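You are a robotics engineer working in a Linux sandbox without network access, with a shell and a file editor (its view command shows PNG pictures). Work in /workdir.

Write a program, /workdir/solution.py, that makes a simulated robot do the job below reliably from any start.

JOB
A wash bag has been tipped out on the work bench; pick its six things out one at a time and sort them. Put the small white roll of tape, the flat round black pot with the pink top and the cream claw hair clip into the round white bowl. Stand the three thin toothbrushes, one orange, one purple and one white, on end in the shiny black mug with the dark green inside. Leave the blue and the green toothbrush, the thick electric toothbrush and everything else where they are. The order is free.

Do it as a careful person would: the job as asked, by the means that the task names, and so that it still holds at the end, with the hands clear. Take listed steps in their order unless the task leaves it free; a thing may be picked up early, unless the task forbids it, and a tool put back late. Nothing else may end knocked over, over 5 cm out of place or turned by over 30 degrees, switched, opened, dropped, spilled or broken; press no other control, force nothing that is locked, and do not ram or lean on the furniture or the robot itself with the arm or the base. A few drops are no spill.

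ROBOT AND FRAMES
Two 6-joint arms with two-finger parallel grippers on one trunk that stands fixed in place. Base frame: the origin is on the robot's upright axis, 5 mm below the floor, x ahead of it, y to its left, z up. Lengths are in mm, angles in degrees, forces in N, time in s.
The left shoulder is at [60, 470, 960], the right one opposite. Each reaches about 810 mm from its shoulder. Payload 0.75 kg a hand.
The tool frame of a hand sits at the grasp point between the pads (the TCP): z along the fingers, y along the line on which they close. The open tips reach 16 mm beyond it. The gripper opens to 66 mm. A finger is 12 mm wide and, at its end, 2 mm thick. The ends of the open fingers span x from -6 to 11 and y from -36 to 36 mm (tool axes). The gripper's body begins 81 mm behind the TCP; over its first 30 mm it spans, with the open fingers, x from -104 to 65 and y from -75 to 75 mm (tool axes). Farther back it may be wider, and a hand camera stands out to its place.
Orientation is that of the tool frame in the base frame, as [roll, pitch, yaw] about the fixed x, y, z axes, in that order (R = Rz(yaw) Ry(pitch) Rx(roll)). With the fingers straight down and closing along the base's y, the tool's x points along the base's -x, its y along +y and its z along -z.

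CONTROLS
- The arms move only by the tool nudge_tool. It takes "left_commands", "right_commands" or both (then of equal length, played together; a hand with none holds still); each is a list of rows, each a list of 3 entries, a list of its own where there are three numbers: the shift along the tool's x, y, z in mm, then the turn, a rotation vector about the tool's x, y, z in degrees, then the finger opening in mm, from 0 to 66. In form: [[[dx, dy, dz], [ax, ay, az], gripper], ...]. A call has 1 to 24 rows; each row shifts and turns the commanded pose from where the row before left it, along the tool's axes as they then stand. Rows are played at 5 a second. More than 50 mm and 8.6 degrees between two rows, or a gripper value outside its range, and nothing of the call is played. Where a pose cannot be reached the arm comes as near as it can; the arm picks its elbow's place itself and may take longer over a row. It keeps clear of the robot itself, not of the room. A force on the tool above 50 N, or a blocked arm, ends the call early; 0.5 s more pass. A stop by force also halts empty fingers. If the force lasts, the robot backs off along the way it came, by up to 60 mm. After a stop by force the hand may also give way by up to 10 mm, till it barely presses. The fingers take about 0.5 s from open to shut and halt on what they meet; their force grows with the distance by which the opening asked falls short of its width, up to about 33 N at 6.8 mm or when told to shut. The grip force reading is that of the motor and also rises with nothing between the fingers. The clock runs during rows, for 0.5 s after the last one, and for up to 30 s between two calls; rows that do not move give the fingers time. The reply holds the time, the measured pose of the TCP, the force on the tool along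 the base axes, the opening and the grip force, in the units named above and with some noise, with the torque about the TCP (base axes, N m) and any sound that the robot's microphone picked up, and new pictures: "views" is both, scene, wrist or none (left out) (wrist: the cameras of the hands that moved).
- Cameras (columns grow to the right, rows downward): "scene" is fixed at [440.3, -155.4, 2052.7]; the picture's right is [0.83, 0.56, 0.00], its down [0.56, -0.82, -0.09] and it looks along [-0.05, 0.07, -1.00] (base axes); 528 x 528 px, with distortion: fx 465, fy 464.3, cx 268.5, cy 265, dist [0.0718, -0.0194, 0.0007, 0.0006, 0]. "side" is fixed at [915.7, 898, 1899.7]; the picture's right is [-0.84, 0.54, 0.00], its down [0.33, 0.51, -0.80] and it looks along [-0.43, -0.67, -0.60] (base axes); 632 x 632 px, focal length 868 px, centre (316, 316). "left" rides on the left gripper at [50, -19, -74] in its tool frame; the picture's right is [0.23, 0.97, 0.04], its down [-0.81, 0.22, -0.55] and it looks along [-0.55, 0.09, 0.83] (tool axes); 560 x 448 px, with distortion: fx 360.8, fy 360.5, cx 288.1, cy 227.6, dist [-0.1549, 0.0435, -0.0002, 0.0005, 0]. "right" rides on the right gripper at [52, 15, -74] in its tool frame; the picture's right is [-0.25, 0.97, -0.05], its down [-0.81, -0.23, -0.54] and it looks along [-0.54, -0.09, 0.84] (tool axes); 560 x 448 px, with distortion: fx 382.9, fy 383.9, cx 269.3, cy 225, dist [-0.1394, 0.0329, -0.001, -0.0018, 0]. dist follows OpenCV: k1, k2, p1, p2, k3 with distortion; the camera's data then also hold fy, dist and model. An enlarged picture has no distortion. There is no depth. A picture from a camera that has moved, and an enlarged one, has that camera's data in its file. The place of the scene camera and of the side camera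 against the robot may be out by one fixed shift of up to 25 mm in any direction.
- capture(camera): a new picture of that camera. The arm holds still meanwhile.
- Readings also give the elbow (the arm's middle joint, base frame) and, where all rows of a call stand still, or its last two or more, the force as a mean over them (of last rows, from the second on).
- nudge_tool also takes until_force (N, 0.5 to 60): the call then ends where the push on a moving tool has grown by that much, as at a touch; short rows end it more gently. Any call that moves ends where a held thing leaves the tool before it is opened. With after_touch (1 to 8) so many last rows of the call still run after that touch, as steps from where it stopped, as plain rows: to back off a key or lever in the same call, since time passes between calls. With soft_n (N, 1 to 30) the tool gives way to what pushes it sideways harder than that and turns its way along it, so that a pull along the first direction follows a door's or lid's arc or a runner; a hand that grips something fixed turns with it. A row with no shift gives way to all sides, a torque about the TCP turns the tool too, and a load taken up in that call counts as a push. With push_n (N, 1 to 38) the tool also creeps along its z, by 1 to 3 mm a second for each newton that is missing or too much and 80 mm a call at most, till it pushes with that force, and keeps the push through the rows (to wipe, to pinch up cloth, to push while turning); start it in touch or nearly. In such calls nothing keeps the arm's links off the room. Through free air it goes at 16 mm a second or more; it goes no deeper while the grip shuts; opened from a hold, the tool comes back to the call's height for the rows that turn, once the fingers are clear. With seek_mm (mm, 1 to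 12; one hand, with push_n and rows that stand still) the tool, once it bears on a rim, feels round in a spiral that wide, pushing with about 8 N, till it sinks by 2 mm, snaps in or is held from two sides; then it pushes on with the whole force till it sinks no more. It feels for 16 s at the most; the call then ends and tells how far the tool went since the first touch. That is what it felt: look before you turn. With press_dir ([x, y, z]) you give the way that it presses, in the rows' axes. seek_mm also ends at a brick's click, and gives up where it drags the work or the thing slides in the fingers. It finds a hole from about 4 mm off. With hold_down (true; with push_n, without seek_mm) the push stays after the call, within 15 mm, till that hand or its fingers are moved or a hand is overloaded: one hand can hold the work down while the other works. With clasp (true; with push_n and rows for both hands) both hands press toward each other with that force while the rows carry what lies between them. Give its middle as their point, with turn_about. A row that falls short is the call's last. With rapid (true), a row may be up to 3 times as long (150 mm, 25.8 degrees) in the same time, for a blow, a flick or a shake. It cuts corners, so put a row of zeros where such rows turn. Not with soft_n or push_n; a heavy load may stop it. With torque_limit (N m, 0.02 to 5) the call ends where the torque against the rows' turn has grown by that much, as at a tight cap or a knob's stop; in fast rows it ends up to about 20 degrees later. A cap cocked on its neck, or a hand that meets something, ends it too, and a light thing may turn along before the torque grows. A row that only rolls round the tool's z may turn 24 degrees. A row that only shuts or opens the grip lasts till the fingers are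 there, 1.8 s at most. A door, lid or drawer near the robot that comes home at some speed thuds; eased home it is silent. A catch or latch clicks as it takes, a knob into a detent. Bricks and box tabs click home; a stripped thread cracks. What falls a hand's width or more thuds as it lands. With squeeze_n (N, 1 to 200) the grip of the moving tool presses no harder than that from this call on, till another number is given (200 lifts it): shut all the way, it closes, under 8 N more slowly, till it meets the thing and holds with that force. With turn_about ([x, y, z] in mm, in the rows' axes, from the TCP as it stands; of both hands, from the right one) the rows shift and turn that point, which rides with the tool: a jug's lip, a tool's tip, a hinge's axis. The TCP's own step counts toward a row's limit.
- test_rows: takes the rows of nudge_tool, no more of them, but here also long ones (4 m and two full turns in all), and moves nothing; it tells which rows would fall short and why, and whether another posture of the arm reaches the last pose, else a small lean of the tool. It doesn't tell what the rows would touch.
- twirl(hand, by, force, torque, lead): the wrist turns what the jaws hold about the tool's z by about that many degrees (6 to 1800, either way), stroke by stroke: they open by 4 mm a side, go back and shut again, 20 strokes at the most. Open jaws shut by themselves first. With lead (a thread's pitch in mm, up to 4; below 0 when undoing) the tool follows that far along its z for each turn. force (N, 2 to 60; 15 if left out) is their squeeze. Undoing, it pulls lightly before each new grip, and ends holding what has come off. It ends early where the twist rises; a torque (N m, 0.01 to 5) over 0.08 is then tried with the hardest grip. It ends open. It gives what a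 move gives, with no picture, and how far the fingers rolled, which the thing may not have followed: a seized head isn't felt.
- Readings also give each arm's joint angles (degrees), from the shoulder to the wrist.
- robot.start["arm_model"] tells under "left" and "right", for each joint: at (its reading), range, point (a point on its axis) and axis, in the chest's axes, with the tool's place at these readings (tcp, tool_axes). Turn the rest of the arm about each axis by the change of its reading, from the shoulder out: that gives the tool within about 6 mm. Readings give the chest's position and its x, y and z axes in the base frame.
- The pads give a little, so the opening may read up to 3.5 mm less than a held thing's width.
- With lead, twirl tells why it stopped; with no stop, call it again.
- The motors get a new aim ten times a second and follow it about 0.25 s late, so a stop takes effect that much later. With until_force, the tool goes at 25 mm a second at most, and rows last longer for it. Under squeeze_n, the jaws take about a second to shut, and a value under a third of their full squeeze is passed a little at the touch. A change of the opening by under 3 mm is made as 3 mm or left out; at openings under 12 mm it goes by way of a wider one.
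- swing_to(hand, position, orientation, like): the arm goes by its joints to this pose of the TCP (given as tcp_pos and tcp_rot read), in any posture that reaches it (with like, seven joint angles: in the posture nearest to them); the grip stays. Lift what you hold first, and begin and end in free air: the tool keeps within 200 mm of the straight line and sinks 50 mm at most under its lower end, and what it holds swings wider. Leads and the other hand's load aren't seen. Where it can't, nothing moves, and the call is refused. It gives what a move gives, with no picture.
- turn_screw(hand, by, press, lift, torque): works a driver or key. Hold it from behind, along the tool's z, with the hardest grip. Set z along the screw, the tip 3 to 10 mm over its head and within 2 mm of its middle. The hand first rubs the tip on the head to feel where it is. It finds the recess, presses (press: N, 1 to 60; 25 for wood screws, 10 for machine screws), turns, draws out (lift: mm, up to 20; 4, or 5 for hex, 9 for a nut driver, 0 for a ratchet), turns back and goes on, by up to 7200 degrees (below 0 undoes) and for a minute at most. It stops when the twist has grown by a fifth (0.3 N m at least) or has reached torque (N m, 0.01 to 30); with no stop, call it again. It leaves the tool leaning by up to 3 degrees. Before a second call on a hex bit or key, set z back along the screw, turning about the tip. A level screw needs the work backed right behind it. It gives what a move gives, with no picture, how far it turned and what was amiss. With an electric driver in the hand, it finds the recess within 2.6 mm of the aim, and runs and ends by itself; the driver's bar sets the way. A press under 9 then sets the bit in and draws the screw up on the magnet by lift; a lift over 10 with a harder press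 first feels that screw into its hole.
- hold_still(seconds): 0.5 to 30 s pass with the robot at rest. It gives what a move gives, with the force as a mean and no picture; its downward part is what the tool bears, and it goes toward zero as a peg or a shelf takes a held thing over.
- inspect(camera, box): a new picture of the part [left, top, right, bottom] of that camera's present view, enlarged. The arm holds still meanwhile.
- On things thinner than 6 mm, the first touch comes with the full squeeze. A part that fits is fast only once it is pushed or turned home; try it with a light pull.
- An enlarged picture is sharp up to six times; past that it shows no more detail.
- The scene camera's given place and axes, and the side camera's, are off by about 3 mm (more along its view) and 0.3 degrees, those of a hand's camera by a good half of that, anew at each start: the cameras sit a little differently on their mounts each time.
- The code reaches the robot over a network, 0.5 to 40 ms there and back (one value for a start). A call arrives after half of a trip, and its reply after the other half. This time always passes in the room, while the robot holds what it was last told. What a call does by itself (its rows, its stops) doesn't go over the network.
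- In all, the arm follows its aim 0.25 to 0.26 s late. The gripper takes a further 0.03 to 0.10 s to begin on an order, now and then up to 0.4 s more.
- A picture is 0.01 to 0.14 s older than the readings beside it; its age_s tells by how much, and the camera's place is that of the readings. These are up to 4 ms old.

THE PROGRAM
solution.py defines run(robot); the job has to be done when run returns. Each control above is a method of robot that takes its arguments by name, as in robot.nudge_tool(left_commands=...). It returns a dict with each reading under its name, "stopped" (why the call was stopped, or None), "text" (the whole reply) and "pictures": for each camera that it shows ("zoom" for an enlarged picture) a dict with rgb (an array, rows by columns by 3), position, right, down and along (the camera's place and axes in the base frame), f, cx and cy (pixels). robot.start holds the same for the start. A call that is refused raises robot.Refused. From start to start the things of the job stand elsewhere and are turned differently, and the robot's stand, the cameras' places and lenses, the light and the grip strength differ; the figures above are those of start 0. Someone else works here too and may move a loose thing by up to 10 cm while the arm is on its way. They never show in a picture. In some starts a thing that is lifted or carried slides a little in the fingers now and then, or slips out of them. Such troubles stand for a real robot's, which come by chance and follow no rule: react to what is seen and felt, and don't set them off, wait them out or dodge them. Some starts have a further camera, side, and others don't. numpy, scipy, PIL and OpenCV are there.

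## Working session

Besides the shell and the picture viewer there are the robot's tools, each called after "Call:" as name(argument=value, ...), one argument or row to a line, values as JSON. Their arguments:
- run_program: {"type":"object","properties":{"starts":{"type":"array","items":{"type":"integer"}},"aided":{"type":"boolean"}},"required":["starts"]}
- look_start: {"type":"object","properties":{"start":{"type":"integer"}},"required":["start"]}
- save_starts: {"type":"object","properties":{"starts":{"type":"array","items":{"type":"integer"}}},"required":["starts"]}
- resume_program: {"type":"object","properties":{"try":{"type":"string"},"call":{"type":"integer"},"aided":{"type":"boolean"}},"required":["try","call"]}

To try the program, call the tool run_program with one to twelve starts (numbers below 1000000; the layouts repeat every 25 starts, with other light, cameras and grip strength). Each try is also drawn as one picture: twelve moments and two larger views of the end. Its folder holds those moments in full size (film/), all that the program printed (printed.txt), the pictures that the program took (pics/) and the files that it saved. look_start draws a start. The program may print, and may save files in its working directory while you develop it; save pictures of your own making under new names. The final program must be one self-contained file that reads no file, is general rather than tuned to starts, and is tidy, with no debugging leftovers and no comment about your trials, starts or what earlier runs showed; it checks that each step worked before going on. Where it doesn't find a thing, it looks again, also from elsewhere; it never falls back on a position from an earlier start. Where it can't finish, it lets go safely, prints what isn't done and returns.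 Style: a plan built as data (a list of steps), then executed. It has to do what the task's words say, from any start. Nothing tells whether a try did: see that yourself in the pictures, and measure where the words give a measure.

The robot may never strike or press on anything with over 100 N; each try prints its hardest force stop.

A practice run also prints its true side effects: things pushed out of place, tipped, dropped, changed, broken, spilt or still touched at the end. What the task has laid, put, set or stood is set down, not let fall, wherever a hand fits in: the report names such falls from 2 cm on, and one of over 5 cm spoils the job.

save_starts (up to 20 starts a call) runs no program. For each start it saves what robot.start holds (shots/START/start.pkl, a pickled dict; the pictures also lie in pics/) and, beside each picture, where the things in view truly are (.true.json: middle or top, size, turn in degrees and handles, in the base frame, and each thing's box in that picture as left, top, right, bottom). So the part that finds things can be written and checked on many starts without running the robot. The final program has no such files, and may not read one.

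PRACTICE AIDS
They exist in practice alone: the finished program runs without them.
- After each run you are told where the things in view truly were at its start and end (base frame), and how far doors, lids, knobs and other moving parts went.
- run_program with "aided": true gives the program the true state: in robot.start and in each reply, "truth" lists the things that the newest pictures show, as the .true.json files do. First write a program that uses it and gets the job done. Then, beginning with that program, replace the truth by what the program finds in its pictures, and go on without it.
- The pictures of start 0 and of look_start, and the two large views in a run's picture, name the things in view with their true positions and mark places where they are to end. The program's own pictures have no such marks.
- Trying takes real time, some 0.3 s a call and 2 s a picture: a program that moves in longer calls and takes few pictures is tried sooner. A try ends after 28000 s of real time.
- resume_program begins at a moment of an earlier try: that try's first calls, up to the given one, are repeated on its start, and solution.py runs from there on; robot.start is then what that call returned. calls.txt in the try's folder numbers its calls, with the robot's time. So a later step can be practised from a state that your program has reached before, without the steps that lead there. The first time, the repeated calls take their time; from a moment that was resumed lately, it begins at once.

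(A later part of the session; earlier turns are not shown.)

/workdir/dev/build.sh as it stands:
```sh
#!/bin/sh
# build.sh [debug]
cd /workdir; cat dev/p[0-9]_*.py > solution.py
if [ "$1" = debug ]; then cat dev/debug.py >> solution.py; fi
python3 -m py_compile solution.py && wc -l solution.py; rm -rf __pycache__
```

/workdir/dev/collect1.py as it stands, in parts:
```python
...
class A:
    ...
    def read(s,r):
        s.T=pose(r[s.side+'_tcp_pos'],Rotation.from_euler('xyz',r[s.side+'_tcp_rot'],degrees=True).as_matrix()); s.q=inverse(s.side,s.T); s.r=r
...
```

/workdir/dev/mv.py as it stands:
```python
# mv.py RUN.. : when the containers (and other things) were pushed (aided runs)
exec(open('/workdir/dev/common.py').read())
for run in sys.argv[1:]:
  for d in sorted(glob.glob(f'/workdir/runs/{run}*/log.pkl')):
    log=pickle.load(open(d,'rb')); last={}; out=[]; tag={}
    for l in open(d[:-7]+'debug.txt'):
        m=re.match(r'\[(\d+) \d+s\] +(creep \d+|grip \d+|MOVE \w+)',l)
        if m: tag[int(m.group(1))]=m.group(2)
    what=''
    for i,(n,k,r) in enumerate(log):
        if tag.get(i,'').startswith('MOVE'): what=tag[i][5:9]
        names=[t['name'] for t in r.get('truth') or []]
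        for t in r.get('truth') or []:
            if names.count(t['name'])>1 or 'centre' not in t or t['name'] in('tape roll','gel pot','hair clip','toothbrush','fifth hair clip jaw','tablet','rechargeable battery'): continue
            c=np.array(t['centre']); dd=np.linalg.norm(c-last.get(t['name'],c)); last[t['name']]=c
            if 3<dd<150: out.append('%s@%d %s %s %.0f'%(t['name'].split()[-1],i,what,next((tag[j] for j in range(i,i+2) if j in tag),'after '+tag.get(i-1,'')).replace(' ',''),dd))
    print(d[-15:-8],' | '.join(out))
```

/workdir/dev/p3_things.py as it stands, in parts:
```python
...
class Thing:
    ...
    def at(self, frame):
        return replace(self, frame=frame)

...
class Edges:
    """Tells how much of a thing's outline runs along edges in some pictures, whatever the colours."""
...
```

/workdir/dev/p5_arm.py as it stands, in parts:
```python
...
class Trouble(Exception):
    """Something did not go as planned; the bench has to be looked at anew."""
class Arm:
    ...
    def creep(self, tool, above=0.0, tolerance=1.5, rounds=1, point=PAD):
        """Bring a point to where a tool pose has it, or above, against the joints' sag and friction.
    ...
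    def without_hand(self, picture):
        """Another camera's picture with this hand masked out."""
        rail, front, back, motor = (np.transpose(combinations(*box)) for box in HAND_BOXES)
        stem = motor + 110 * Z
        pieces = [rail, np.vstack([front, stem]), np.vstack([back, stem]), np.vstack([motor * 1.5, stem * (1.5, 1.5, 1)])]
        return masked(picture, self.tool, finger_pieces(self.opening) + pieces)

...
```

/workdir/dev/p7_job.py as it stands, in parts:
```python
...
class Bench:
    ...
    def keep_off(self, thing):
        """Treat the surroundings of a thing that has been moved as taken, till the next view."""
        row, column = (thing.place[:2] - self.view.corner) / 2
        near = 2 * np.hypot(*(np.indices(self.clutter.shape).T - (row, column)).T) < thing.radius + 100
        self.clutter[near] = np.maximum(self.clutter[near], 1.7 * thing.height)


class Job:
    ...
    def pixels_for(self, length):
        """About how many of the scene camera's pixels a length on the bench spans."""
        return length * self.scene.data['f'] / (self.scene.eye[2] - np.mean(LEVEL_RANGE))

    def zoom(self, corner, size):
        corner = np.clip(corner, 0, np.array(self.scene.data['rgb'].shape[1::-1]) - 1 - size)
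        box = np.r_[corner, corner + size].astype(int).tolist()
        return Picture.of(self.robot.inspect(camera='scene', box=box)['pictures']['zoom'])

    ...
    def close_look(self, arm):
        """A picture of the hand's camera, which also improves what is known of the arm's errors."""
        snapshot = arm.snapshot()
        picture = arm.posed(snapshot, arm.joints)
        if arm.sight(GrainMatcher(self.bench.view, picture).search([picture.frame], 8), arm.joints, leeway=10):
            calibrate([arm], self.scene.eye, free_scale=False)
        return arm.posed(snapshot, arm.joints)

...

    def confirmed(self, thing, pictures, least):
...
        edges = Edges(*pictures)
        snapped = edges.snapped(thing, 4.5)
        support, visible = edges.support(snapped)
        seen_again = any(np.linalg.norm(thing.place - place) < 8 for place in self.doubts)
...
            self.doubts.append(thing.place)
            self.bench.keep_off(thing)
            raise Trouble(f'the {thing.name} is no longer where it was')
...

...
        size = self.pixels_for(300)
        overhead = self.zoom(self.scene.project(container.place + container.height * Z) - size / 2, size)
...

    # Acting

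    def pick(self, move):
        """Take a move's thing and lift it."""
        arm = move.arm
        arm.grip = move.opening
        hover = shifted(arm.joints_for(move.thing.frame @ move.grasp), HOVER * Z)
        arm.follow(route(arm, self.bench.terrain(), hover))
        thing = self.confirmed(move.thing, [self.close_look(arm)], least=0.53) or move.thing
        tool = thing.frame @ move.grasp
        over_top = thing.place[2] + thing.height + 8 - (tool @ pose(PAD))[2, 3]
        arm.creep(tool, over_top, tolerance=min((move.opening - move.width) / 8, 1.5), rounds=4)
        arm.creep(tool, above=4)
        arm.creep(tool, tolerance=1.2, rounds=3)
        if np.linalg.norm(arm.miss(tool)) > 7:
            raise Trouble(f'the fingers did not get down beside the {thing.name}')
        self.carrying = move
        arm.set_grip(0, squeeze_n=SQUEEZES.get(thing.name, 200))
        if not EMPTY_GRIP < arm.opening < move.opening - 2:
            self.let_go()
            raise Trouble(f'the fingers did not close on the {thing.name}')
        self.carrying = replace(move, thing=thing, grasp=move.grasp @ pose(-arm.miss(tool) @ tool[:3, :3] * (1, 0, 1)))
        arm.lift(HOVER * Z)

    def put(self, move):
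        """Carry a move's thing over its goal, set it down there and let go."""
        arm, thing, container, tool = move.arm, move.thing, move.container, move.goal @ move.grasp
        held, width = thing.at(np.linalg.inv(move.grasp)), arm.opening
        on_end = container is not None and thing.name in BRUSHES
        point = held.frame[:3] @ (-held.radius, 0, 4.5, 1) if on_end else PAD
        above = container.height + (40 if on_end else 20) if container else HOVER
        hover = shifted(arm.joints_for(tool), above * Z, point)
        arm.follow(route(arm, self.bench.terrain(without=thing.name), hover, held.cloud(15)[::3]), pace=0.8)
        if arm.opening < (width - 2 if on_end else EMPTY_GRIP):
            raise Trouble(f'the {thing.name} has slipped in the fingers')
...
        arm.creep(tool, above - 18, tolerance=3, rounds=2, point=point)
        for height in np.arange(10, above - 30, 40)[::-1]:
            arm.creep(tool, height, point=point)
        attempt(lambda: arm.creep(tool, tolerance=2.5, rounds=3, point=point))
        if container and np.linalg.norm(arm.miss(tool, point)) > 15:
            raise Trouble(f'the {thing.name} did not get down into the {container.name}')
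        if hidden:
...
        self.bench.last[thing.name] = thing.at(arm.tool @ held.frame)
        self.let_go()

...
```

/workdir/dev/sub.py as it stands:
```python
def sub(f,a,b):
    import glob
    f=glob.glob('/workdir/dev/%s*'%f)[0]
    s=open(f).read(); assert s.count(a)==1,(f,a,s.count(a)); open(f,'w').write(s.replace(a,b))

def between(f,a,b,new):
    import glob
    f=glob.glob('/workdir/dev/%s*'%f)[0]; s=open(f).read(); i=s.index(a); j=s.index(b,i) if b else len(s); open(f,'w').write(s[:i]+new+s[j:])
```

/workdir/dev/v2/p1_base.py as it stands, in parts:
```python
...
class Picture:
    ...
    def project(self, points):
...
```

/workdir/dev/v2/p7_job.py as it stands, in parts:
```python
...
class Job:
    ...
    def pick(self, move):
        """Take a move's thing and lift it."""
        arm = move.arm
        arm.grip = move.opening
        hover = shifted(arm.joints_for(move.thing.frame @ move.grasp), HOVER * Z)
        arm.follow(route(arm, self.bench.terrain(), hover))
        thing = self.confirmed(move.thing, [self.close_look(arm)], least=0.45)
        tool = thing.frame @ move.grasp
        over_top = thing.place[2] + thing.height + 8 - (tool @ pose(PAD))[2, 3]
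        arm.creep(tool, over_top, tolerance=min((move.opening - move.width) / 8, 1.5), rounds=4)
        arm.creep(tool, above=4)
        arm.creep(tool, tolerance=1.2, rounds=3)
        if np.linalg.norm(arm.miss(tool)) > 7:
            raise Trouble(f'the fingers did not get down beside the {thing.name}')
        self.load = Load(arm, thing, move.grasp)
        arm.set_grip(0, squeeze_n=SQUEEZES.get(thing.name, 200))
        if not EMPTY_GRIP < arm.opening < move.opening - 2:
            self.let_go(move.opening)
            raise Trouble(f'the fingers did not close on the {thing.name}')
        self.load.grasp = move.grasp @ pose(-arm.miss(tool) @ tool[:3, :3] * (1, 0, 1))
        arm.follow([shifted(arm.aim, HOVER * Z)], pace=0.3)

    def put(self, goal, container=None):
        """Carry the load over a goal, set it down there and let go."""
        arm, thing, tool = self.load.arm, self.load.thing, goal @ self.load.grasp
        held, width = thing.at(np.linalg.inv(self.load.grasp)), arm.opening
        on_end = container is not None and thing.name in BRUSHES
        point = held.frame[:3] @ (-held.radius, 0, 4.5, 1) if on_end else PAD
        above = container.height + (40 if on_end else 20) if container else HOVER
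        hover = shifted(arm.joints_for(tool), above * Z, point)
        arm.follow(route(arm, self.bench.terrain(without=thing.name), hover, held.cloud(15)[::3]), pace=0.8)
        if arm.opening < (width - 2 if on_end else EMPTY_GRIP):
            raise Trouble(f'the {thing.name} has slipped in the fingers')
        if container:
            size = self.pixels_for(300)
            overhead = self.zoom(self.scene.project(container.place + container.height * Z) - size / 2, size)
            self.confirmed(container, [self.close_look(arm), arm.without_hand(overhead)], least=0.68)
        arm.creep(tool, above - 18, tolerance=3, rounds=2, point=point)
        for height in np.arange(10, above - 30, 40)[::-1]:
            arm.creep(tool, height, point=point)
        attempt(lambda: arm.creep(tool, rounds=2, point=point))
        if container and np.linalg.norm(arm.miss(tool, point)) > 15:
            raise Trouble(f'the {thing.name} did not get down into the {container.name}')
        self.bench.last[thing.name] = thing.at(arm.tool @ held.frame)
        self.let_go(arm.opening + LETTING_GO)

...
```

```bash
cd /workdir && export OMP_NUM_THREADS=1; cat > /tmp/e.py <<'EOF'
exec(open('dev/sub.py').read())
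between('p7','    def confirmed(self','    # Acting','''    def confirmed(self, thing, pictures, least):
        """The thing as close pictures show it, or None if they don't tell; it is trouble if its outline is missing."""
        edges = Edges(*pictures)
        snapped = edges.snapped(thing, 4.5)
        support, visible = edges.support(snapped)
        seen_again = any(np.linalg.norm(thing.place - place) < 8 for place in self.doubts)
        if (least - support) * visible > 0.05 and not seen_again:
            self.doubts.append(thing.place)
            self.bench.keep_off(thing)
            raise Trouble(f'the {thing.name} is no longer where it was')
        return snapped if visible > 0.2 and support > 0.6 else None

    def confirmed_under(self, arm, container):
        """The same for a container that a hand is over."""
        size = self.pixels_for(300)
        overhead = self.zoom(self.scene.project(container.place + container.height * Z) - size / 2, size)
        return self.confirmed(container, [self.close_look(arm), arm.without_hand(overhead)], least=0.68)

''')
sub('p7','self.confirmed(move.thing, [self.close_look(arm)], least=0.45)','self.confirmed(move.thing, [self.close_look(arm)], least=0.53) or move.thing')
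between('p7','        if container:\n            size','        arm.creep(tool, above - 18','''        hidden = container and not self.confirmed_under(arm, container)
''')
sub('p7','''        self.bench.last[thing.name] = thing.at(arm.tool''','''        if hidden:
            self.confirmed_under(arm, container)
        self.bench.last[thing.name] = thing.at(arm.tool''')
EOF
python3 /tmp/e.py && sh dev/build.sh debug
cat > dev/an2.sh <<'EOF'
#!/bin/sh
# only the moves with something unusual
cd /workdir; export OMP_NUM_THREADS=1
python3 dev/an.py "$@" | sed 's/ t-\?[0-9] / /g; s/\(H\[[^]]*\]\)\(.*\) \1/\1\2/' | grep -E '^==|PRINT|STOP|SOUND|ODD|Trace|Error| [RF] [0-9][0-9]\.|/\.[0-5]|\[[^]]*[0-9][0-9][],]|new[0-9]{3} '
python3 dev/mv.py "$@" | grep -E ' ([89]|[0-9][0-9])( |$)'
EOF
```

```text
1518 solution.py
```

Call:
run_program(
  starts=[101,102,104,106,108,113,124,105],
  aided=true,
)

```text
start 101: the program ran to its end; ended at 339 s after 225 calls; force stops 0; side effects: none; picture: runs/013_start101/film.png
truly, at the start (base frame, mm): tape roll middle [454.0, 72.0, 830.0], turned 104.0 degrees; washing bowl middle [384.0, 279.0, 845.0], turned 65.0 degrees; gel pot middle [344.0, -12.0, 825.0], turned 69.0 degrees; hair clip middle [348.0, -78.0, 835.0], turned 7.0 degrees; toothbrush middle [594.0, -14.0, 824.0], turned -2.0 degrees; tooth mug middle [504.0, -154.0, 865.0], turned 127.0 degrees; toothbrush middle [478.0, 68.0, 824.0], turned 95.0 degrees; toothbrush middle [428.0, 59.0, 824.0], turned 111.0 degrees; fifth hair clip jaw middle [347.0, -91.0, 835.0], turned to -0.0 degrees (shut 0.0, open 45.0); battery tester middle [562.0, 78.0, 831.0], turned -80.0 degrees; saline bottle cap middle [638.0, -94.0, 908.0], turned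 -64.0 degrees; battery tester slider middle [585.0, 48.0, 844.0], slid to -0.0 (shut 0.0, open 13.0); saline bottle middle [638.0, -94.0, 865.0], turned -64.0 degrees
truly, at the end (base frame, mm): tape roll middle [392.0, 288.0, 829.0], turned -45.0 degrees; washing bowl middle [384.0, 279.0, 845.0], turned 65.0 degrees; gel pot middle [382.0, 277.0, 845.0], turned 67.0 degrees; hair clip middle [406.0, 255.0, 864.0], turned 162.0 degrees; toothbrush middle [510.0, -175.0, 898.0], turned -33.0 degrees; tooth mug middle [504.0, -154.0, 865.0], turned 127.0 degrees; toothbrush middle [523.0, -150.0, 895.0], turned -9.0 degrees; toothbrush middle [523.0, -167.0, 898.0], turned -1.0 degrees; second monday morning lid middle [409.0, -604.0, 837.0], turned to -0.0 degrees (shut 0.0, open 115.0); cleaning cloth middle [377.0, 604.0, 820.0], its own corners [[469.0, 548.0, 820.0], [434.0, 691.0, 820.0], [289.0, 659.0, 820.0], [325.0, 515.0, 821.0]], 100% lying open; second tuesday morning lid middle [413.0, -630.0, 837.0], turned to -0.0 degrees (shut 0.0, open 115.0); second wednesday morning lid middle [416.0, -656.0, 837.0], turned to -0.0 degrees (shut 0.0, open 115.0); second thursday morning lid middle [420.0, -682.0, 837.0], turned to -0.0 degrees (shut 0.0, open 115.0); second friday morning lid middle [423.0, -708.0, 837.0], turned to -0.0 degrees (shut 0.0, open 115.0); morning pill organiser middle [423.0, -681.0, 827.0], turned -82.0 degrees; second saturday morning lid middle [427.0, -734.0, 837.0], turned to -0.0 degrees (shut 0.0, open 115.0)
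truly, parts that move: fifth hair clip jaw turns from 0 (shut) to 45 (open) degrees: -0 at the start, -0 to 3.2 on the way, -0 at the end; battery tester slider slides from 0 (shut) to 13 (open) mm: -0 at the start, -0 to -0 on the way, -0 at the end; second monday morning lid turns from 0 (shut) to 115 (open) degrees: -0 at the start, -0 to -0 on the way, -0 at the end; second tuesday morning lid turns from 0 (shut) to 115 (open) degrees: -0 at the start, -0 to -0 on the way, -0 at the end; second wednesday morning lid turns from 0 (shut) to 115 (open) degrees: -0 at the start, -0 to -0 on the way, -0 at the end; second thursday morning lid turns from 0 (shut) to 115 (open) degrees: -0 at the start, -0 to -0 on the way, -0 at the end; second friday morning lid turns from 0 (shut) to 115 (open) degrees: -0 at the start, -0 to -0 on the way, -0 at the end; second saturday morning lid turns from 0 (shut) to 115 (open) degrees: -0 at the start, -0 to -0 on the way, -0 at the end

start 102: the program ran to its end; ended at 343 s after 277 calls; force stops 0; side effects: none; picture: runs/013_start102/film.png
truly, at the start (base frame, mm): tape roll middle [535.0, -143.0, 922.0], turned 88.0 degrees; washing bowl middle [527.0, 112.0, 934.0], turned -139.0 degrees; gel pot middle [431.0, -134.0, 913.0], turned -155.0 degrees; hair clip middle [401.0, -265.0, 924.0], turned -57.0 degrees; toothbrush middle [584.0, -176.0, 912.0], turned 90.0 degrees; tooth mug middle [536.0, -502.0, 957.0], turned 62.0 degrees; toothbrush middle [550.0, -169.0, 912.0], turned 88.0 degrees; toothbrush middle [510.0, -169.0, 912.0], turned 84.0 degrees; fifth hair clip jaw middle [389.0, -271.0, 923.0], turned to -0.0 degrees (shut 0.0, open 45.0); cleaning cloth middle [506.0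, 445.0, 907.0], its own corners [[603.0, 373.0, 907.0], [578.0, 536.0, 907.0], [414.0, 515.0, 907.0], [439.0, 351.0, 908.0]], 100% lying open; folded glasses middle [558.0, 631.0, 926.0], turned -102.0 degrees
truly, at the end (base frame, mm): tape roll middle [535.0, 91.0, 916.0], turned -159.0 degrees; washing bowl middle [528.0, 111.0, 934.0], turned -138.0 degrees; gel pot middle [530.0, 131.0, 926.0], turned -104.0 degrees; hair clip middle [504.0, 96.0, 945.0], turned -101.0 degrees; toothbrush middle [558.0, -506.0, 992.0], turned 19.0 degrees; tooth mug middle [536.0, -502.0, 957.0], turned 62.0 degrees; toothbrush middle [508.0, -495.0, 994.0], turned 168.0 degrees; toothbrush middle [540.0, -480.0, 992.0], turned 106.0 degrees; cleaning cloth middle [506.0, 445.0, 907.0], its own corners [[603.0, 373.0, 907.0], [578.0, 536.0, 907.0], [414.0, 515.0, 907.0], [439.0, 351.0, 908.0]], 100% lying open; folded glasses middle [558.0, 631.0, 926.0], turned -102.0 degrees
truly, parts that move: fifth hair clip jaw turns from 0 (shut) to 45 (open) degrees: -0 at the start, -0 to -0 on the way, -0 at the end; battery tester slider slides from 0 (shut) to 15 (open) mm: -0 at the start, -0 to -0 on the way, -0 at the end; pill crusher lever turns from -75 (shut) to 0 (open) degrees: -75 at the start, -75 to -75 on the way, -75 at the end; second monday morning lid turns from 0 (shut) to 115 (open) degrees: -0 at the start, -0 to -0 on the way, -0 at the end; dental drawer slides from 0 (shut) to 348 (open) mm: 0 at the start, 0 to 0 on the way, 0 at the end

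start 104: the program ran to its end; ended at 334 s after 230 calls; force stops 0; side effects: none; picture: runs/013_start104/film.png
truly, at the start (base frame, mm): tape roll middle [435.0, -23.0, 849.0], turned 84.0 degrees; washing bowl middle [422.0, 193.0, 864.0], turned -24.0 degrees; gel pot middle [349.0, 20.0, 842.0], turned -164.0 degrees; hair clip middle [375.0, -202.0, 852.0], turned -162.0 degrees; toothbrush middle [492.0, -89.0, 840.0], turned 79.0 degrees; tooth mug middle [452.0, -303.0, 881.0], turned 176.0 degrees; toothbrush middle [449.0, -42.0, 840.0], turned 84.0 degrees; toothbrush middle [414.0, -51.0, 840.0], turned 85.0 degrees; fifth hair clip jaw middle [373.0, -188.0, 852.0], turned to -0.0 degrees (shut 0.0, open 45.0); saline bottle cap middle [580.0, -182.0, 938.0], turned -154.0 degrees; saline bottle middle [580.0, -182.0, 887.0], turned -154.0 degrees; rechargeable battery middle [568.0, 118.0, 843.0], turned -82.0 degrees; rechargeable battery middle [594.0, 121.0, 843.0], turned -82.0 degrees; battery tester middle [610.0, -34.0, 847.0], turned -94.0 degrees; battery tray middle [606.0, 123.0, 840.0], turned -82.0 degrees; rechargeable battery middle [620.0, 125.0, 843.0], turned -82.0 degrees
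truly, at the end (base frame, mm): tape roll middle [408.0, 212.0, 845.0], turned -125.0 degrees; washing bowl middle [421.0, 194.0, 864.0], turned -24.0 degrees; gel pot middle [426.0, 173.0, 854.0], turned -168.0 degrees; hair clip middle [390.0, 196.0, 880.0], turned -107.0 degrees; toothbrush middle [474.0, -299.0, 916.0], turned -55.0 degrees; tooth mug middle [451.0, -293.0, 881.0], turned 173.0 degrees; toothbrush middle [443.0, -315.0, 911.0], turned -81.0 degrees; toothbrush middle [465.0, -313.0, 915.0], turned -93.0 degrees; second monday morning lid middle [279.0, -718.0, 852.0], turned to -0.0 degrees (shut 0.0, open 115.0); second tuesday morning lid middle [279.0, -743.0, 852.0], turned to -0.0 degrees (shut 0.0, open 115.0); second wednesday morning lid middle [278.0, -769.0, 852.0], turned to -0.0 degrees (shut 0.0, open 115.0); cleaning cloth middle [446.0, 520.0, 836.0], its own corners [[530.0, 448.0, 836.0], [518.0, 600.0, 836.0], [366.0, 590.0, 835.0], [378.0, 438.0, 836.0]], 100% lying open; second thursday morning lid middle [277.0, -795.0, 852.0], turned to -0.0 degrees (shut 0.0, open 115.0); morning pill organiser middle [280.0, -795.0, 842.0], turned -92.0 degrees; tablet middle [492.0, -529.0, 839.0], turned -139.0 degrees; second friday morning lid middle [276.0, -820.0, 852.0], turned to -0.0 degrees (shut 0.0, open 115.0)
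truly, parts that move: fifth hair clip jaw turns from 0 (shut) to 45 (open) degrees: -0 at the start, -0 to -0 on the way, -0 at the end; pill crusher lever turns from -75 (shut) to 0 (open) degrees: -75 at the start, -75 to -75 on the way, -75 at the end; second monday morning lid turns from 0 (shut) to 115 (open) degrees: -0 at the start, -0 to -0 on the way, -0 at the end; second tuesday morning lid turns from 0 (shut) to 115 (open) degrees: -0 at the start, -0 to -0 on the way, -0 at the end; second wednesday morning lid turns from 0 (shut) to 115 (open) degrees: -0 at the start, -0 to -0 on the way, -0 at the end; second thursday morning lid turns from 0 (shut) to 115 (open) degrees: -0 at the start, -0 to -0 on the way, -0 at the end; second friday morning lid turns from 0 (shut) to 115 (open) degrees: -0 at the start, -0 to -0 on the way, -0 at the end; battery tester slider slides from 0 (shut) to 14 (open) mm: -0 at the start, -0 to -0 on the way, -0 at the end
stopped in row 3 (right hand): the held thing left the tool; the commanded pose is now the measured one

start 106: the program ran to its end; ended at 353 s after 238 calls; force stops 0; side effects: none; picture: runs/013_start106/film.png
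truly, at the start (base frame, mm): tape roll middle [425.0, -84.0, 851.0], turned 91.0 degrees; washing bowl middle [428.0, 214.0, 866.0], turned -51.0 degrees; gel pot middle [362.0, 43.0, 844.0], turned -15.0 degrees; hair clip middle [307.0, -147.0, 855.0], turned 10.0 degrees; toothbrush middle [505.0, -139.0, 842.0], turned -87.0 degrees; tooth mug middle [371.0, -348.0, 883.0], turned 91.0 degrees; toothbrush middle [454.0, -110.0, 842.0], turned 98.0 degrees; toothbrush middle [409.0, -103.0, 842.0], turned 88.0 degrees; fifth hair clip jaw middle [307.0, -162.0, 855.0], turned to -0.0 degrees (shut 0.0, open 45.0); saline bottle cap middle [585.0, -215.0, 933.0], turned -82.0 degrees; saline bottle middle [585.0, -215.0, 886.0], turned -82.0 degrees; rechargeable battery middle [596.0, 52.0, 846.0], turned -76.0 degrees; pill crusher lever middle [634.0, -361.0, 928.0], turned to -75.0 degrees (shut -75.0, open 0.0); rechargeable battery middle [625.0, 60.0, 846.0], turned -76.0 degrees; dental drawer middle [448.0, 23.0, 706.0], slid to 0.0 (shut 0.0, open 320.0); battery tray middle [640.0, 63.0, 843.0], turned -76.0 degrees
truly, at the end (base frame, mm): tape roll middle [471.0, 218.0, 847.0], turned 153.0 degrees; washing bowl middle [447.0, 213.0, 866.0], turned -26.0 degrees; gel pot middle [427.0, 206.0, 856.0], turned -150.0 degrees; hair clip middle [430.0, 252.0, 872.0], turned 10.0 degrees; toothbrush middle [389.0, -341.0, 915.0], turned 41.0 degrees; tooth mug middle [370.0, -348.0, 883.0], turned 90.0 degrees; toothbrush middle [367.0, -325.0, 917.0], turned 132.0 degrees; toothbrush middle [350.0, -330.0, 917.0], turned 152.0 degrees; folded glasses middle [414.0, 629.0, 855.0], turned -99.0 degrees; cleaning cloth middle [375.0, 456.0, 837.0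], its own corners [[467.0, 394.0, 837.0], [437.0, 543.0, 837.0], [287.0, 517.0, 837.0], [317.0, 367.0, 838.0]], 100% lying open; second monday morning lid middle [350.0, -790.0, 854.0], turned to -0.0 degrees (shut 0.0, open 115.0); second tuesday morning lid middle [352.0, -816.0, 854.0], turned to -0.0 degrees (shut 0.0, open 115.0); tablet middle [523.0, -549.0, 841.0], turned -63.0 degrees; second wednesday morning lid middle [355.0, -842.0, 854.0], turned to -0.0 degrees (shut 0.0, open 115.0); tablet middle [536.0, -575.0, 841.0], turned -63.0 degrees; water jug middle [542.0, 383.0, 898.0], turned 48.0 degrees
truly, parts that move: fifth hair clip jaw turns from 0 (shut) to 45 (open) degrees: -0 at the start, -0 to 3.1 on the way, -0 at the end; pill crusher lever turns from -75 (shut) to 0 (open) degrees: -75 at the start, -75 to -75 on the way, -75 at the end; dental drawer slides from 0 (shut) to 320 (open) mm: 0 at the start, 0 to 0 on the way, 0 at the end; battery tester slider slides from 0 (shut) to 14 (open) mm: -0 at the start, -0 to -0 on the way, -0 at the end; second monday morning lid turns from 0 (shut) to 115 (open) degrees: -0 at the start, -0 to -0 on the way, -0 at the end; second tuesday morning lid turns from 0 (shut) to 115 (open) degrees: -0 at the start, -0 to -0 on the way, -0 at the end; second wednesday morning lid turns from 0 (shut) to 115 (open) degrees: -0 at the start, -0 to -0 on the way, -0 at the end

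start 108: the program ran to its end; ended at 443 s after 323 calls; force stops 0; side effects: none; picture: runs/013_start108/film.png
truly, at the start (base frame, mm): tape roll middle [534.0, 38.0, 840.0], turned 96.0 degrees; washing bowl middle [484.0, 309.0, 853.0], turned 76.0 degrees; gel pot middle [421.0, 3.0, 832.0], turned -179.0 degrees; hair clip middle [478.0, -77.0, 843.0], turned -149.0 degrees; toothbrush middle [580.0, 63.0, 830.0], turned 102.0 degrees; tooth mug middle [587.0, -181.0, 871.0], turned -60.0 degrees; toothbrush middle [546.0, 19.0, 830.0], turned 101.0 degrees; toothbrush middle [518.0, 14.0, 830.0], turned 100.0 degrees; fifth hair clip jaw middle [473.0, -64.0, 842.0], turned to -0.0 degrees (shut 0.0, open 45.0)
truly, at the end (base frame, mm): tape roll middle [478.0, 287.0, 835.0], turned 101.0 degrees; washing bowl middle [484.0, 309.0, 853.0], turned 76.0 degrees; gel pot middle [498.0, 323.0, 844.0], turned -148.0 degrees; hair clip middle [452.0, 303.0, 859.0], turned 105.0 degrees; toothbrush middle [605.0, -168.0, 903.0], turned 5.0 degrees; tooth mug middle [588.0, -182.0, 871.0], turned -60.0 degrees; toothbrush middle [605.0, -180.0, 902.0], turned 2.0 degrees; toothbrush middle [609.0, -200.0, 907.0], turned -44.0 degrees; cleaning cloth middle [437.0, 563.0, 826.0], its own corners [[532.0, 510.0, 826.0], [491.0, 653.0, 826.0], [346.0, 614.0, 826.0], [388.0, 470.0, 827.0]], 100% lying open; second monday morning lid middle [520.0, -657.0, 843.0], turned to -0.0 degrees (shut 0.0, open 115.0); second tuesday morning lid middle [525.0, -683.0, 843.0], turned to -0.0 degrees (shut 0.0, open 115.0); second wednesday morning lid middle [529.0, -708.0, 843.0], turned to -0.0 degrees (shut 0.0, open 115.0); fifth hair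 clip jaw middle [466.0, 306.0, 861.0], turned to -0.0 degrees (shut 0.0, open 45.0)
truly, parts that move: fifth hair clip jaw turns from 0 (shut) to 45 (open) degrees: -0 at the start, -0 to 5.3 on the way, -0 at the end; second monday morning lid turns from 0 (shut) to 115 (open) degrees: -0 at the start, -0 to -0 on the way, -0 at the end; second tuesday morning lid turns from 0 (shut) to 115 (open) degrees: -0 at the start, -0 to -0 on the way, -0 at the end; second wednesday morning lid turns from 0 (shut) to 115 (open) degrees: -0 at the start, -0 to -0 on the way, -0 at the end; pill crusher lever turns from -75 (shut) to 0 (open) degrees: -75 at the start, -75 to -75 on the way, -75 at the end; battery tester slider slides from 0 (shut) to 13 (open) mm: -0 at the start, -0 to -0 on the way, -0 at the end; tablet drawer slides from 0 (shut) to 315 (open) mm: 0 at the start, 0 to 0 on the way, 0 at the end
the pot is no longer where it was
stopped in row 6 (left hand): the held thing left the tool; the commanded pose is now the measured one

start 113: the program ran to its end; ended at 288 s after 193 calls; force stops 0; side effects: none; picture: runs/013_start113/film.png
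truly, at the start (base frame, mm): tape roll middle [418.0, -129.0, 822.0], turned 87.0 degrees; washing bowl middle [430.0, 47.0, 837.0], turned -148.0 degrees; gel pot middle [309.0, -104.0, 818.0], turned -107.0 degrees; hair clip middle [364.0, -283.0, 828.0], turned 138.0 degrees; toothbrush middle [490.0, -168.0, 817.0], turned 97.0 degrees; tooth mug middle [430.0, -439.0, 857.0], turned -40.0 degrees; toothbrush middle [444.0, -166.0, 817.0], turned 87.0 degrees; toothbrush middle [400.0, -164.0, 817.0], turned 97.0 degrees; saline bottle cap middle [536.0, -320.0, 914.0], turned -92.0 degrees; fifth hair clip jaw middle [374.0, -274.0, 827.0], turned to -0.0 degrees (shut 0.0, open 45.0); cleaning cloth middle [452.0, 384.0, 813.0], its own corners [[532.0, 312.0, 813.0], [524.0, 460.0, 813.0], [376.0, 454.0, 813.0], [385.0, 306.0, 813.0]], 100% lying open; saline bottle middle [536.0, -320.0, 865.0], turned -92.0 degrees; folded glasses middle [513.0, 546.0, 829.0], turned -107.0 degrees; pill crusher lever middle [634.0, -448.0, 901.0], turned to -75.0 degrees (shut -75.0, open 0.0); tablet middle [491.0, -592.0, 816.0], turned -137.0 degrees; tablet middle [470.0, -612.0, 816.0], turned -137.0 degrees
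truly, at the end (base frame, mm): tape roll middle [429.0, 44.0, 821.0], turned 147.0 degrees; washing bowl middle [430.0, 47.0, 837.0], turned -148.0 degrees; gel pot middle [446.0, 50.0, 837.0], turned -27.0 degrees; hair clip middle [417.0, 20.0, 848.0], turned -107.0 degrees; toothbrush middle [416.0, -458.0, 890.0], turned -89.0 degrees; tooth mug middle [430.0, -440.0, 857.0], turned -40.0 degrees; toothbrush middle [439.0, -456.0, 888.0], turned -83.0 degrees; toothbrush middle [426.0, -459.0, 885.0], turned -84.0 degrees; tablet middle [448.0, -632.0, 816.0], turned -137.0 degrees; second monday morning lid middle [265.0, -805.0, 830.0], turned to -0.0 degrees (shut 0.0, open 115.0); tablet middle [470.0, -612.0, 816.0], turned -137.0 degrees; tablet middle [471.0, -656.0, 816.0], turned -137.0 degrees; tablet middle [491.0, -592.0, 816.0], turned -137.0 degrees; tablet dish middle [481.0, -624.0, 815.0], turned -137.0 degrees; second tuesday morning lid middle [264.0, -831.0, 830.0], turned to -0.0 degrees (shut 0.0, open 115.0); tablet middle [492.0, -636.0, 816.0], turned -137.0 degrees
truly, parts that move: fifth hair clip jaw turns from 0 (shut) to 45 (open) degrees: -0 at the start, -0 to 2.3 on the way, -0 at the end; pill crusher lever turns from -75 (shut) to 0 (open) degrees: -75 at the start, -75 to -75 on the way, -75 at the end; second monday morning lid turns from 0 (shut) to 115 (open) degrees: -0 at the start, -0 to -0 on the way, -0 at the end; second tuesday morning lid turns from 0 (shut) to 115 (open) degrees: -0 at the start, -0 to -0 on the way, -0 at the end; battery tester slider slides from 0 (shut) to 13 (open) mm: -0 at the start, -0 to -0 on the way, -0 at the end; dental drawer slides from 0 (shut) to 310 (open) mm: 0 at the start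, 0 to 0 on the way, 0 at the end; tablet drawer slides from 0 (shut) to 310 (open) mm: 0 at the start, 0 to 0 on the way, 0 at the end

start 124: the program ran to its end; ended at 360 s after 295 calls; force stops 0; side effects: none; picture: runs/013_start124/film.png
truly, at the start (base frame, mm): tape roll middle [422.0, -140.0, 831.0], turned 93.0 degrees; washing bowl middle [455.0, 162.0, 848.0], turned -34.0 degrees; gel pot middle [331.0, -69.0, 828.0], turned -17.0 degrees; hair clip middle [345.0, -241.0, 838.0], turned -126.0 degrees; toothbrush middle [487.0, -204.0, 826.0], turned -92.0 degrees; tooth mug middle [319.0, -362.0, 867.0], turned 175.0 degrees; toothbrush middle [443.0, -175.0, 826.0], turned 81.0 degrees; toothbrush middle [398.0, -156.0, 826.0], turned 89.0 degrees; fifth hair clip jaw middle [335.0, -231.0, 837.0], turned to -0.0 degrees (shut 0.0, open 45.0); pill crusher lever middle [503.0, -435.0, 911.0], turned to -75.0 degrees (shut -75.0, open 0.0); saline bottle cap middle [567.0, -253.0, 913.0], turned -65.0 degrees; cleaning cloth middle [423.0, 391.0, 822.0], its own corners [[507.0, 321.0, 822.0], [493.0, 470.0, 822.0], [343.0, 459.0, 822.0], [358.0, 309.0, 823.0]], 100% lying open; folded glasses middle [479.0, 557.0, 839.0], turned -105.0 degrees; saline bottle middle [567.0, -253.0, 868.0], turned -65.0 degrees; pill crusher middle [495.0, -470.0, 839.0], turned -13.0 degrees
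truly, at the end (base frame, mm): tape roll middle [458.0, 164.0, 831.0], turned 94.0 degrees; washing bowl middle [456.0, 162.0, 848.0], turned -34.0 degrees; gel pot middle [441.0, 165.0, 847.0], turned -116.0 degrees; hair clip middle [426.0, 147.0, 873.0], turned 38.0 degrees; toothbrush middle [302.0, -355.0, 906.0], turned 180.0 degrees; tooth mug middle [319.0, -363.0, 867.0], turned 175.0 degrees; toothbrush middle [318.0, -386.0, 897.0], turned -122.0 degrees; toothbrush middle [292.0, -367.0, 902.0], turned -121.0 degrees; pill crusher lever middle [503.0, -435.0, 911.0], turned to -75.0 degrees (shut -75.0, open 0.0); folded glasses middle [479.0, 557.0, 839.0], turned -105.0 degrees; cleaning cloth middle [423.0, 391.0, 822.0], its own corners [[507.0, 321.0, 822.0], [493.0, 470.0, 822.0], [343.0, 459.0, 822.0], [358.0, 309.0, 823.0]], 100% lying open; second monday morning lid middle [278.0, -827.0, 839.0], turned to -0.0 degrees (shut 0.0, open 115.0); pill crusher middle [495.0, -470.0, 839.0], turned -13.0 degrees; tablet middle [504.0, -661.0, 826.0], turned -77.0 degrees; tablet dish middle [512.0, -627.0, 825.0], turned -77.0 degrees; second tuesday morning lid middle [277.0, -853.0, 839.0], turned to -0.0 degrees (shut 0.0, open 115.0)
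truly, parts that move: fifth hair clip jaw turns from 0 (shut) to 45 (open) degrees: -0 at the start, -0 to 0.6 on the way, -0 at the end; pill crusher lever turns from -75 (shut) to 0 (open) degrees: -75 at the start, -75 to -75 on the way, -75 at the end; second monday morning lid turns from 0 (shut) to 115 (open) degrees: -0 at the start, -0 to -0 on the way, -0 at the end; second tuesday morning lid turns from 0 (shut) to 115 (open) degrees: -0 at the start, -0 to -0 on the way, -0 at the end; second wednesday morning lid turns from 0 (shut) to 115 (open) degrees: -0 at the start, -0 to -0 on the way, -0 at the end; battery tester slider slides from 0 (shut) to 13 (open) mm: -0 at the start, -0 to -0 on the way, -0 at the end; dental drawer slides from 0 (shut) to 316 (open) mm: 0 at the start, 0 to 0 on the way, 0 at the end; tablet drawer slides from 0 (shut) to 316 (open) mm: 0 at the start, 0 to 0 on the way, 0 at the end

start 105: the program ran to its end; ended at 415 s after 281 calls; force stops 0; side effects: none; picture: runs/013_start105/film.png
truly, at the start (base frame, mm): tape roll middle [494.0, 108.0, 923.0], turned 91.0 degrees; washing bowl middle [400.0, 295.0, 938.0], turned -10.0 degrees; gel pot middle [383.0, 149.0, 914.0], turned 155.0 degrees; hair clip middle [424.0, -20.0, 926.0], turned -58.0 degrees; toothbrush middle [573.0, 97.0, 913.0], turned -100.0 degrees; tooth mug middle [519.0, -221.0, 958.0], turned -124.0 degrees; toothbrush middle [513.0, 86.0, 913.0], turned 87.0 degrees; toothbrush middle [478.0, 82.0, 913.0], turned 91.0 degrees; second monday morning lid middle [408.0, -658.0, 926.0], turned to -0.0 degrees (shut 0.0, open 115.0); second tuesday morning lid middle [411.0, -686.0, 926.0], turned to -0.0 degrees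 (shut 0.0, open 115.0); fifth hair clip jaw middle [409.0, -26.0, 926.0], turned to -0.0 degrees (shut 0.0, open 45.0); second wednesday morning lid middle [413.0, -713.0, 926.0], turned to -0.0 degrees (shut 0.0, open 115.0); second thursday morning lid middle [415.0, -741.0, 926.0], turned to -0.0 degrees (shut 0.0, open 115.0); morning pill organiser middle [418.0, -741.0, 915.0], turned -85.0 degrees; second friday morning lid middle [417.0, -768.0, 926.0], turned to -0.0 degrees (shut 0.0, open 115.0); tablet middle [617.0, -444.0, 912.0], turned -85.0 degrees
truly, at the end (base frame, mm): tape roll middle [381.0, 310.0, 918.0], turned -31.0 degrees; washing bowl middle [400.0, 295.0, 938.0], turned -10.0 degrees; gel pot middle [413.0, 277.0, 928.0], turned 7.0 degrees; hair clip middle [388.0, 329.0, 948.0], turned 8.0 degrees; toothbrush middle [505.0, -200.0, 994.0], turned 86.0 degrees; tooth mug middle [519.0, -220.0, 958.0], turned -124.0 degrees; toothbrush middle [523.0, -195.0, 995.0], turned 72.0 degrees; toothbrush middle [543.0, -212.0, 993.0], turned 54.0 degrees; second monday morning lid middle [408.0, -658.0, 926.0], turned to -0.0 degrees (shut 0.0, open 115.0); second tuesday morning lid middle [411.0, -686.0, 926.0], turned to -0.0 degrees (shut 0.0, open 115.0); second wednesday morning lid middle [413.0, -713.0, 926.0], turned to -0.0 degrees (shut 0.0, open 115.0); second thursday morning lid middle [415.0, -741.0, 926.0], turned to -0.0 degrees (shut 0.0, open 115.0); cleaning cloth middle [442.0, 694.0, 908.0], its own corners [[541.0, 626.0, 908.0], [510.0, 788.0, 908.0], [347.0, 760.0, 908.0], [378.0, 598.0, 908.0]], 100% lying open; fifth hair clip jaw middle [388.0, 313.0, 948.0], turned to -0.0 degrees (shut 0.0, open 45.0); morning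 pill organiser middle [418.0, -741.0, 915.0], turned -85.0 degrees; second friday morning lid middle [417.0, -768.0, 926.0], turned to -0.0 degrees (shut 0.0, open 115.0)
truly, parts that move: second monday morning lid turns from 0 (shut) to 115 (open) degrees: -0 at the start, -0 to -0 on the way, -0 at the end; second tuesday morning lid turns from 0 (shut) to 115 (open) degrees: -0 at the start, -0 to -0 on the way, -0 at the end; fifth hair clip jaw turns from 0 (shut) to 45 (open) degrees: -0 at the start, -0 to 41.5 on the way, -0 at the end; second wednesday morning lid turns from 0 (shut) to 115 (open) degrees: -0 at the start, -0 to -0 on the way, -0 at the end; second thursday morning lid turns from 0 (shut) to 115 (open) degrees: -0 at the start, -0 to -0 on the way, -0 at the end; second friday morning lid turns from 0 (shut) to 115 (open) degrees: -0 at the start, -0 to -0 on the way, -0 at the end; second saturday morning lid turns from 0 (shut) to 115 (open) degrees: -0 at the start, -0 to -0 on the way, -0 at the end; pill crusher lever turns from -75 (shut) to 0 (open) degrees: -75 at the start, -75 to -75 on the way, -75 at the end
the clip is no longer where it was
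```

```bash
cd /workdir && sh dev/an2.sh 013
```

```text
== 13_start101 sightings ['3', '3']
80 clip l F 5.0 x0 o54 s3/.89/0.77 g23.7 H[-7,-10,-5] s2/.88/0.77 new2212 
169 whit r R 10.7 x-56 o19 s2/.95/0.36 g10.4 H[-2,2,1] 
== 13_start102 sightings ['3', '3']
215 whit r R 8.7 x21 o26 s1/.96/0.83 g11.5 H[-0,1,1] c10[0,1,-19] c0[-0,0,-4] 
== 13_start104 sightings ['3', '3']
78 clip r F 5.8 x0 o57 s3/.67/0.45 g29.7 STOPPED stopped in row 3 (right hand): the held thing left the tool; t PRINT stopped in row 3 (right hand): the held thing left the tool; the g26.1 H[-1,10,-6] 
103 clip r F 5.7 x0 o57 s4/.72/0.63 g24.3 H[6,-12,-5] s0/.70/1.12 new2243 
== 13_start105 sightings ['3', '3']
80 clip l F 2.5 x0 o58 s0/.06/0.72 PRINT the clip is no longer where it was 
89 clip l F 1.9 x0 o58 s1/.78/0.91 g25.9 H[-1,1,-6] s0/.92/1.08 c0[-2,-2,-10] new3863 
229 whit l R 12.3 x5 o26 s2/.95/0.39 g12.2 H[-2,1,-0] c10[1,1,-23] 
== 13_start106 sightings ['3', '3']
22 tape l F 3.2 x0 o55 s2/.99/0.93 c4[-3,1,-10] g39.3 H[-2,-0,0] s1/.91/1.21 new1969 
80 clip r R 5.9 x0 o58 s2/.84/0.92 g24.3 H[-4,-10,-2] 
== 13_start108 sightings ['3', '3']
53 pot l F 2.6 x0 o65 s0/.04/0.93 PRINT the pot is no longer where it was 
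64 pot l F 2.4 x0 o65 s1/.95/0.93 c0[-1,-0,4] g51.8 H[1,1,-12] s0/.88/0.80 c0[-3,-1,-6] new4752 
124 clip l F 2.8 x0 o54 s0/.76/0.91 g24.2 H[-11,-1,-2] s0/.95/1.10 new2637 
153 oran l R 6.4 x30 o22 s0/.86/0.45 g9.4 STOPPED stopped in row 6 (left hand): the held thing left the tool; th PRINT stopped in row 6 (left hand): the held thing left the tool; the  g0.0 
== 13_start113 sightings ['3', '3']
== 13_start124 sightings ['3', '3']
123 clip r F 5.8 x0 o55 s2/.93/0.92 g22.8 H[-10,9,-4] s1/.85/1.04 new2929 
tart104 mug@187 purp aftercreep10 10
tart106 bowl@121 clip creep0 19
```

```bash
cd /workdir && wc -l dev/p*.py dev/debug.py && cat dev/build.sh
```

```text
  174 dev/p1_base.py
  126 dev/p2_view.py
  313 dev/p3_things.py
  142 dev/p4_calib.py
  127 dev/p5_arm.py
  219 dev/p6_plan.py
  351 dev/p7_job.py
   12 dev/pics.py
   66 dev/debug.py
 1530 total
#!/bin/sh
# build.sh [debug]
cd /workdir; cat dev/p[0-9]_*.py > solution.py
if [ "$1" = debug ]; then cat dev/debug.py >> solution.py; fi
python3 -m py_compile solution.py && wc -l solution.py; rm -rf __pycache__
```

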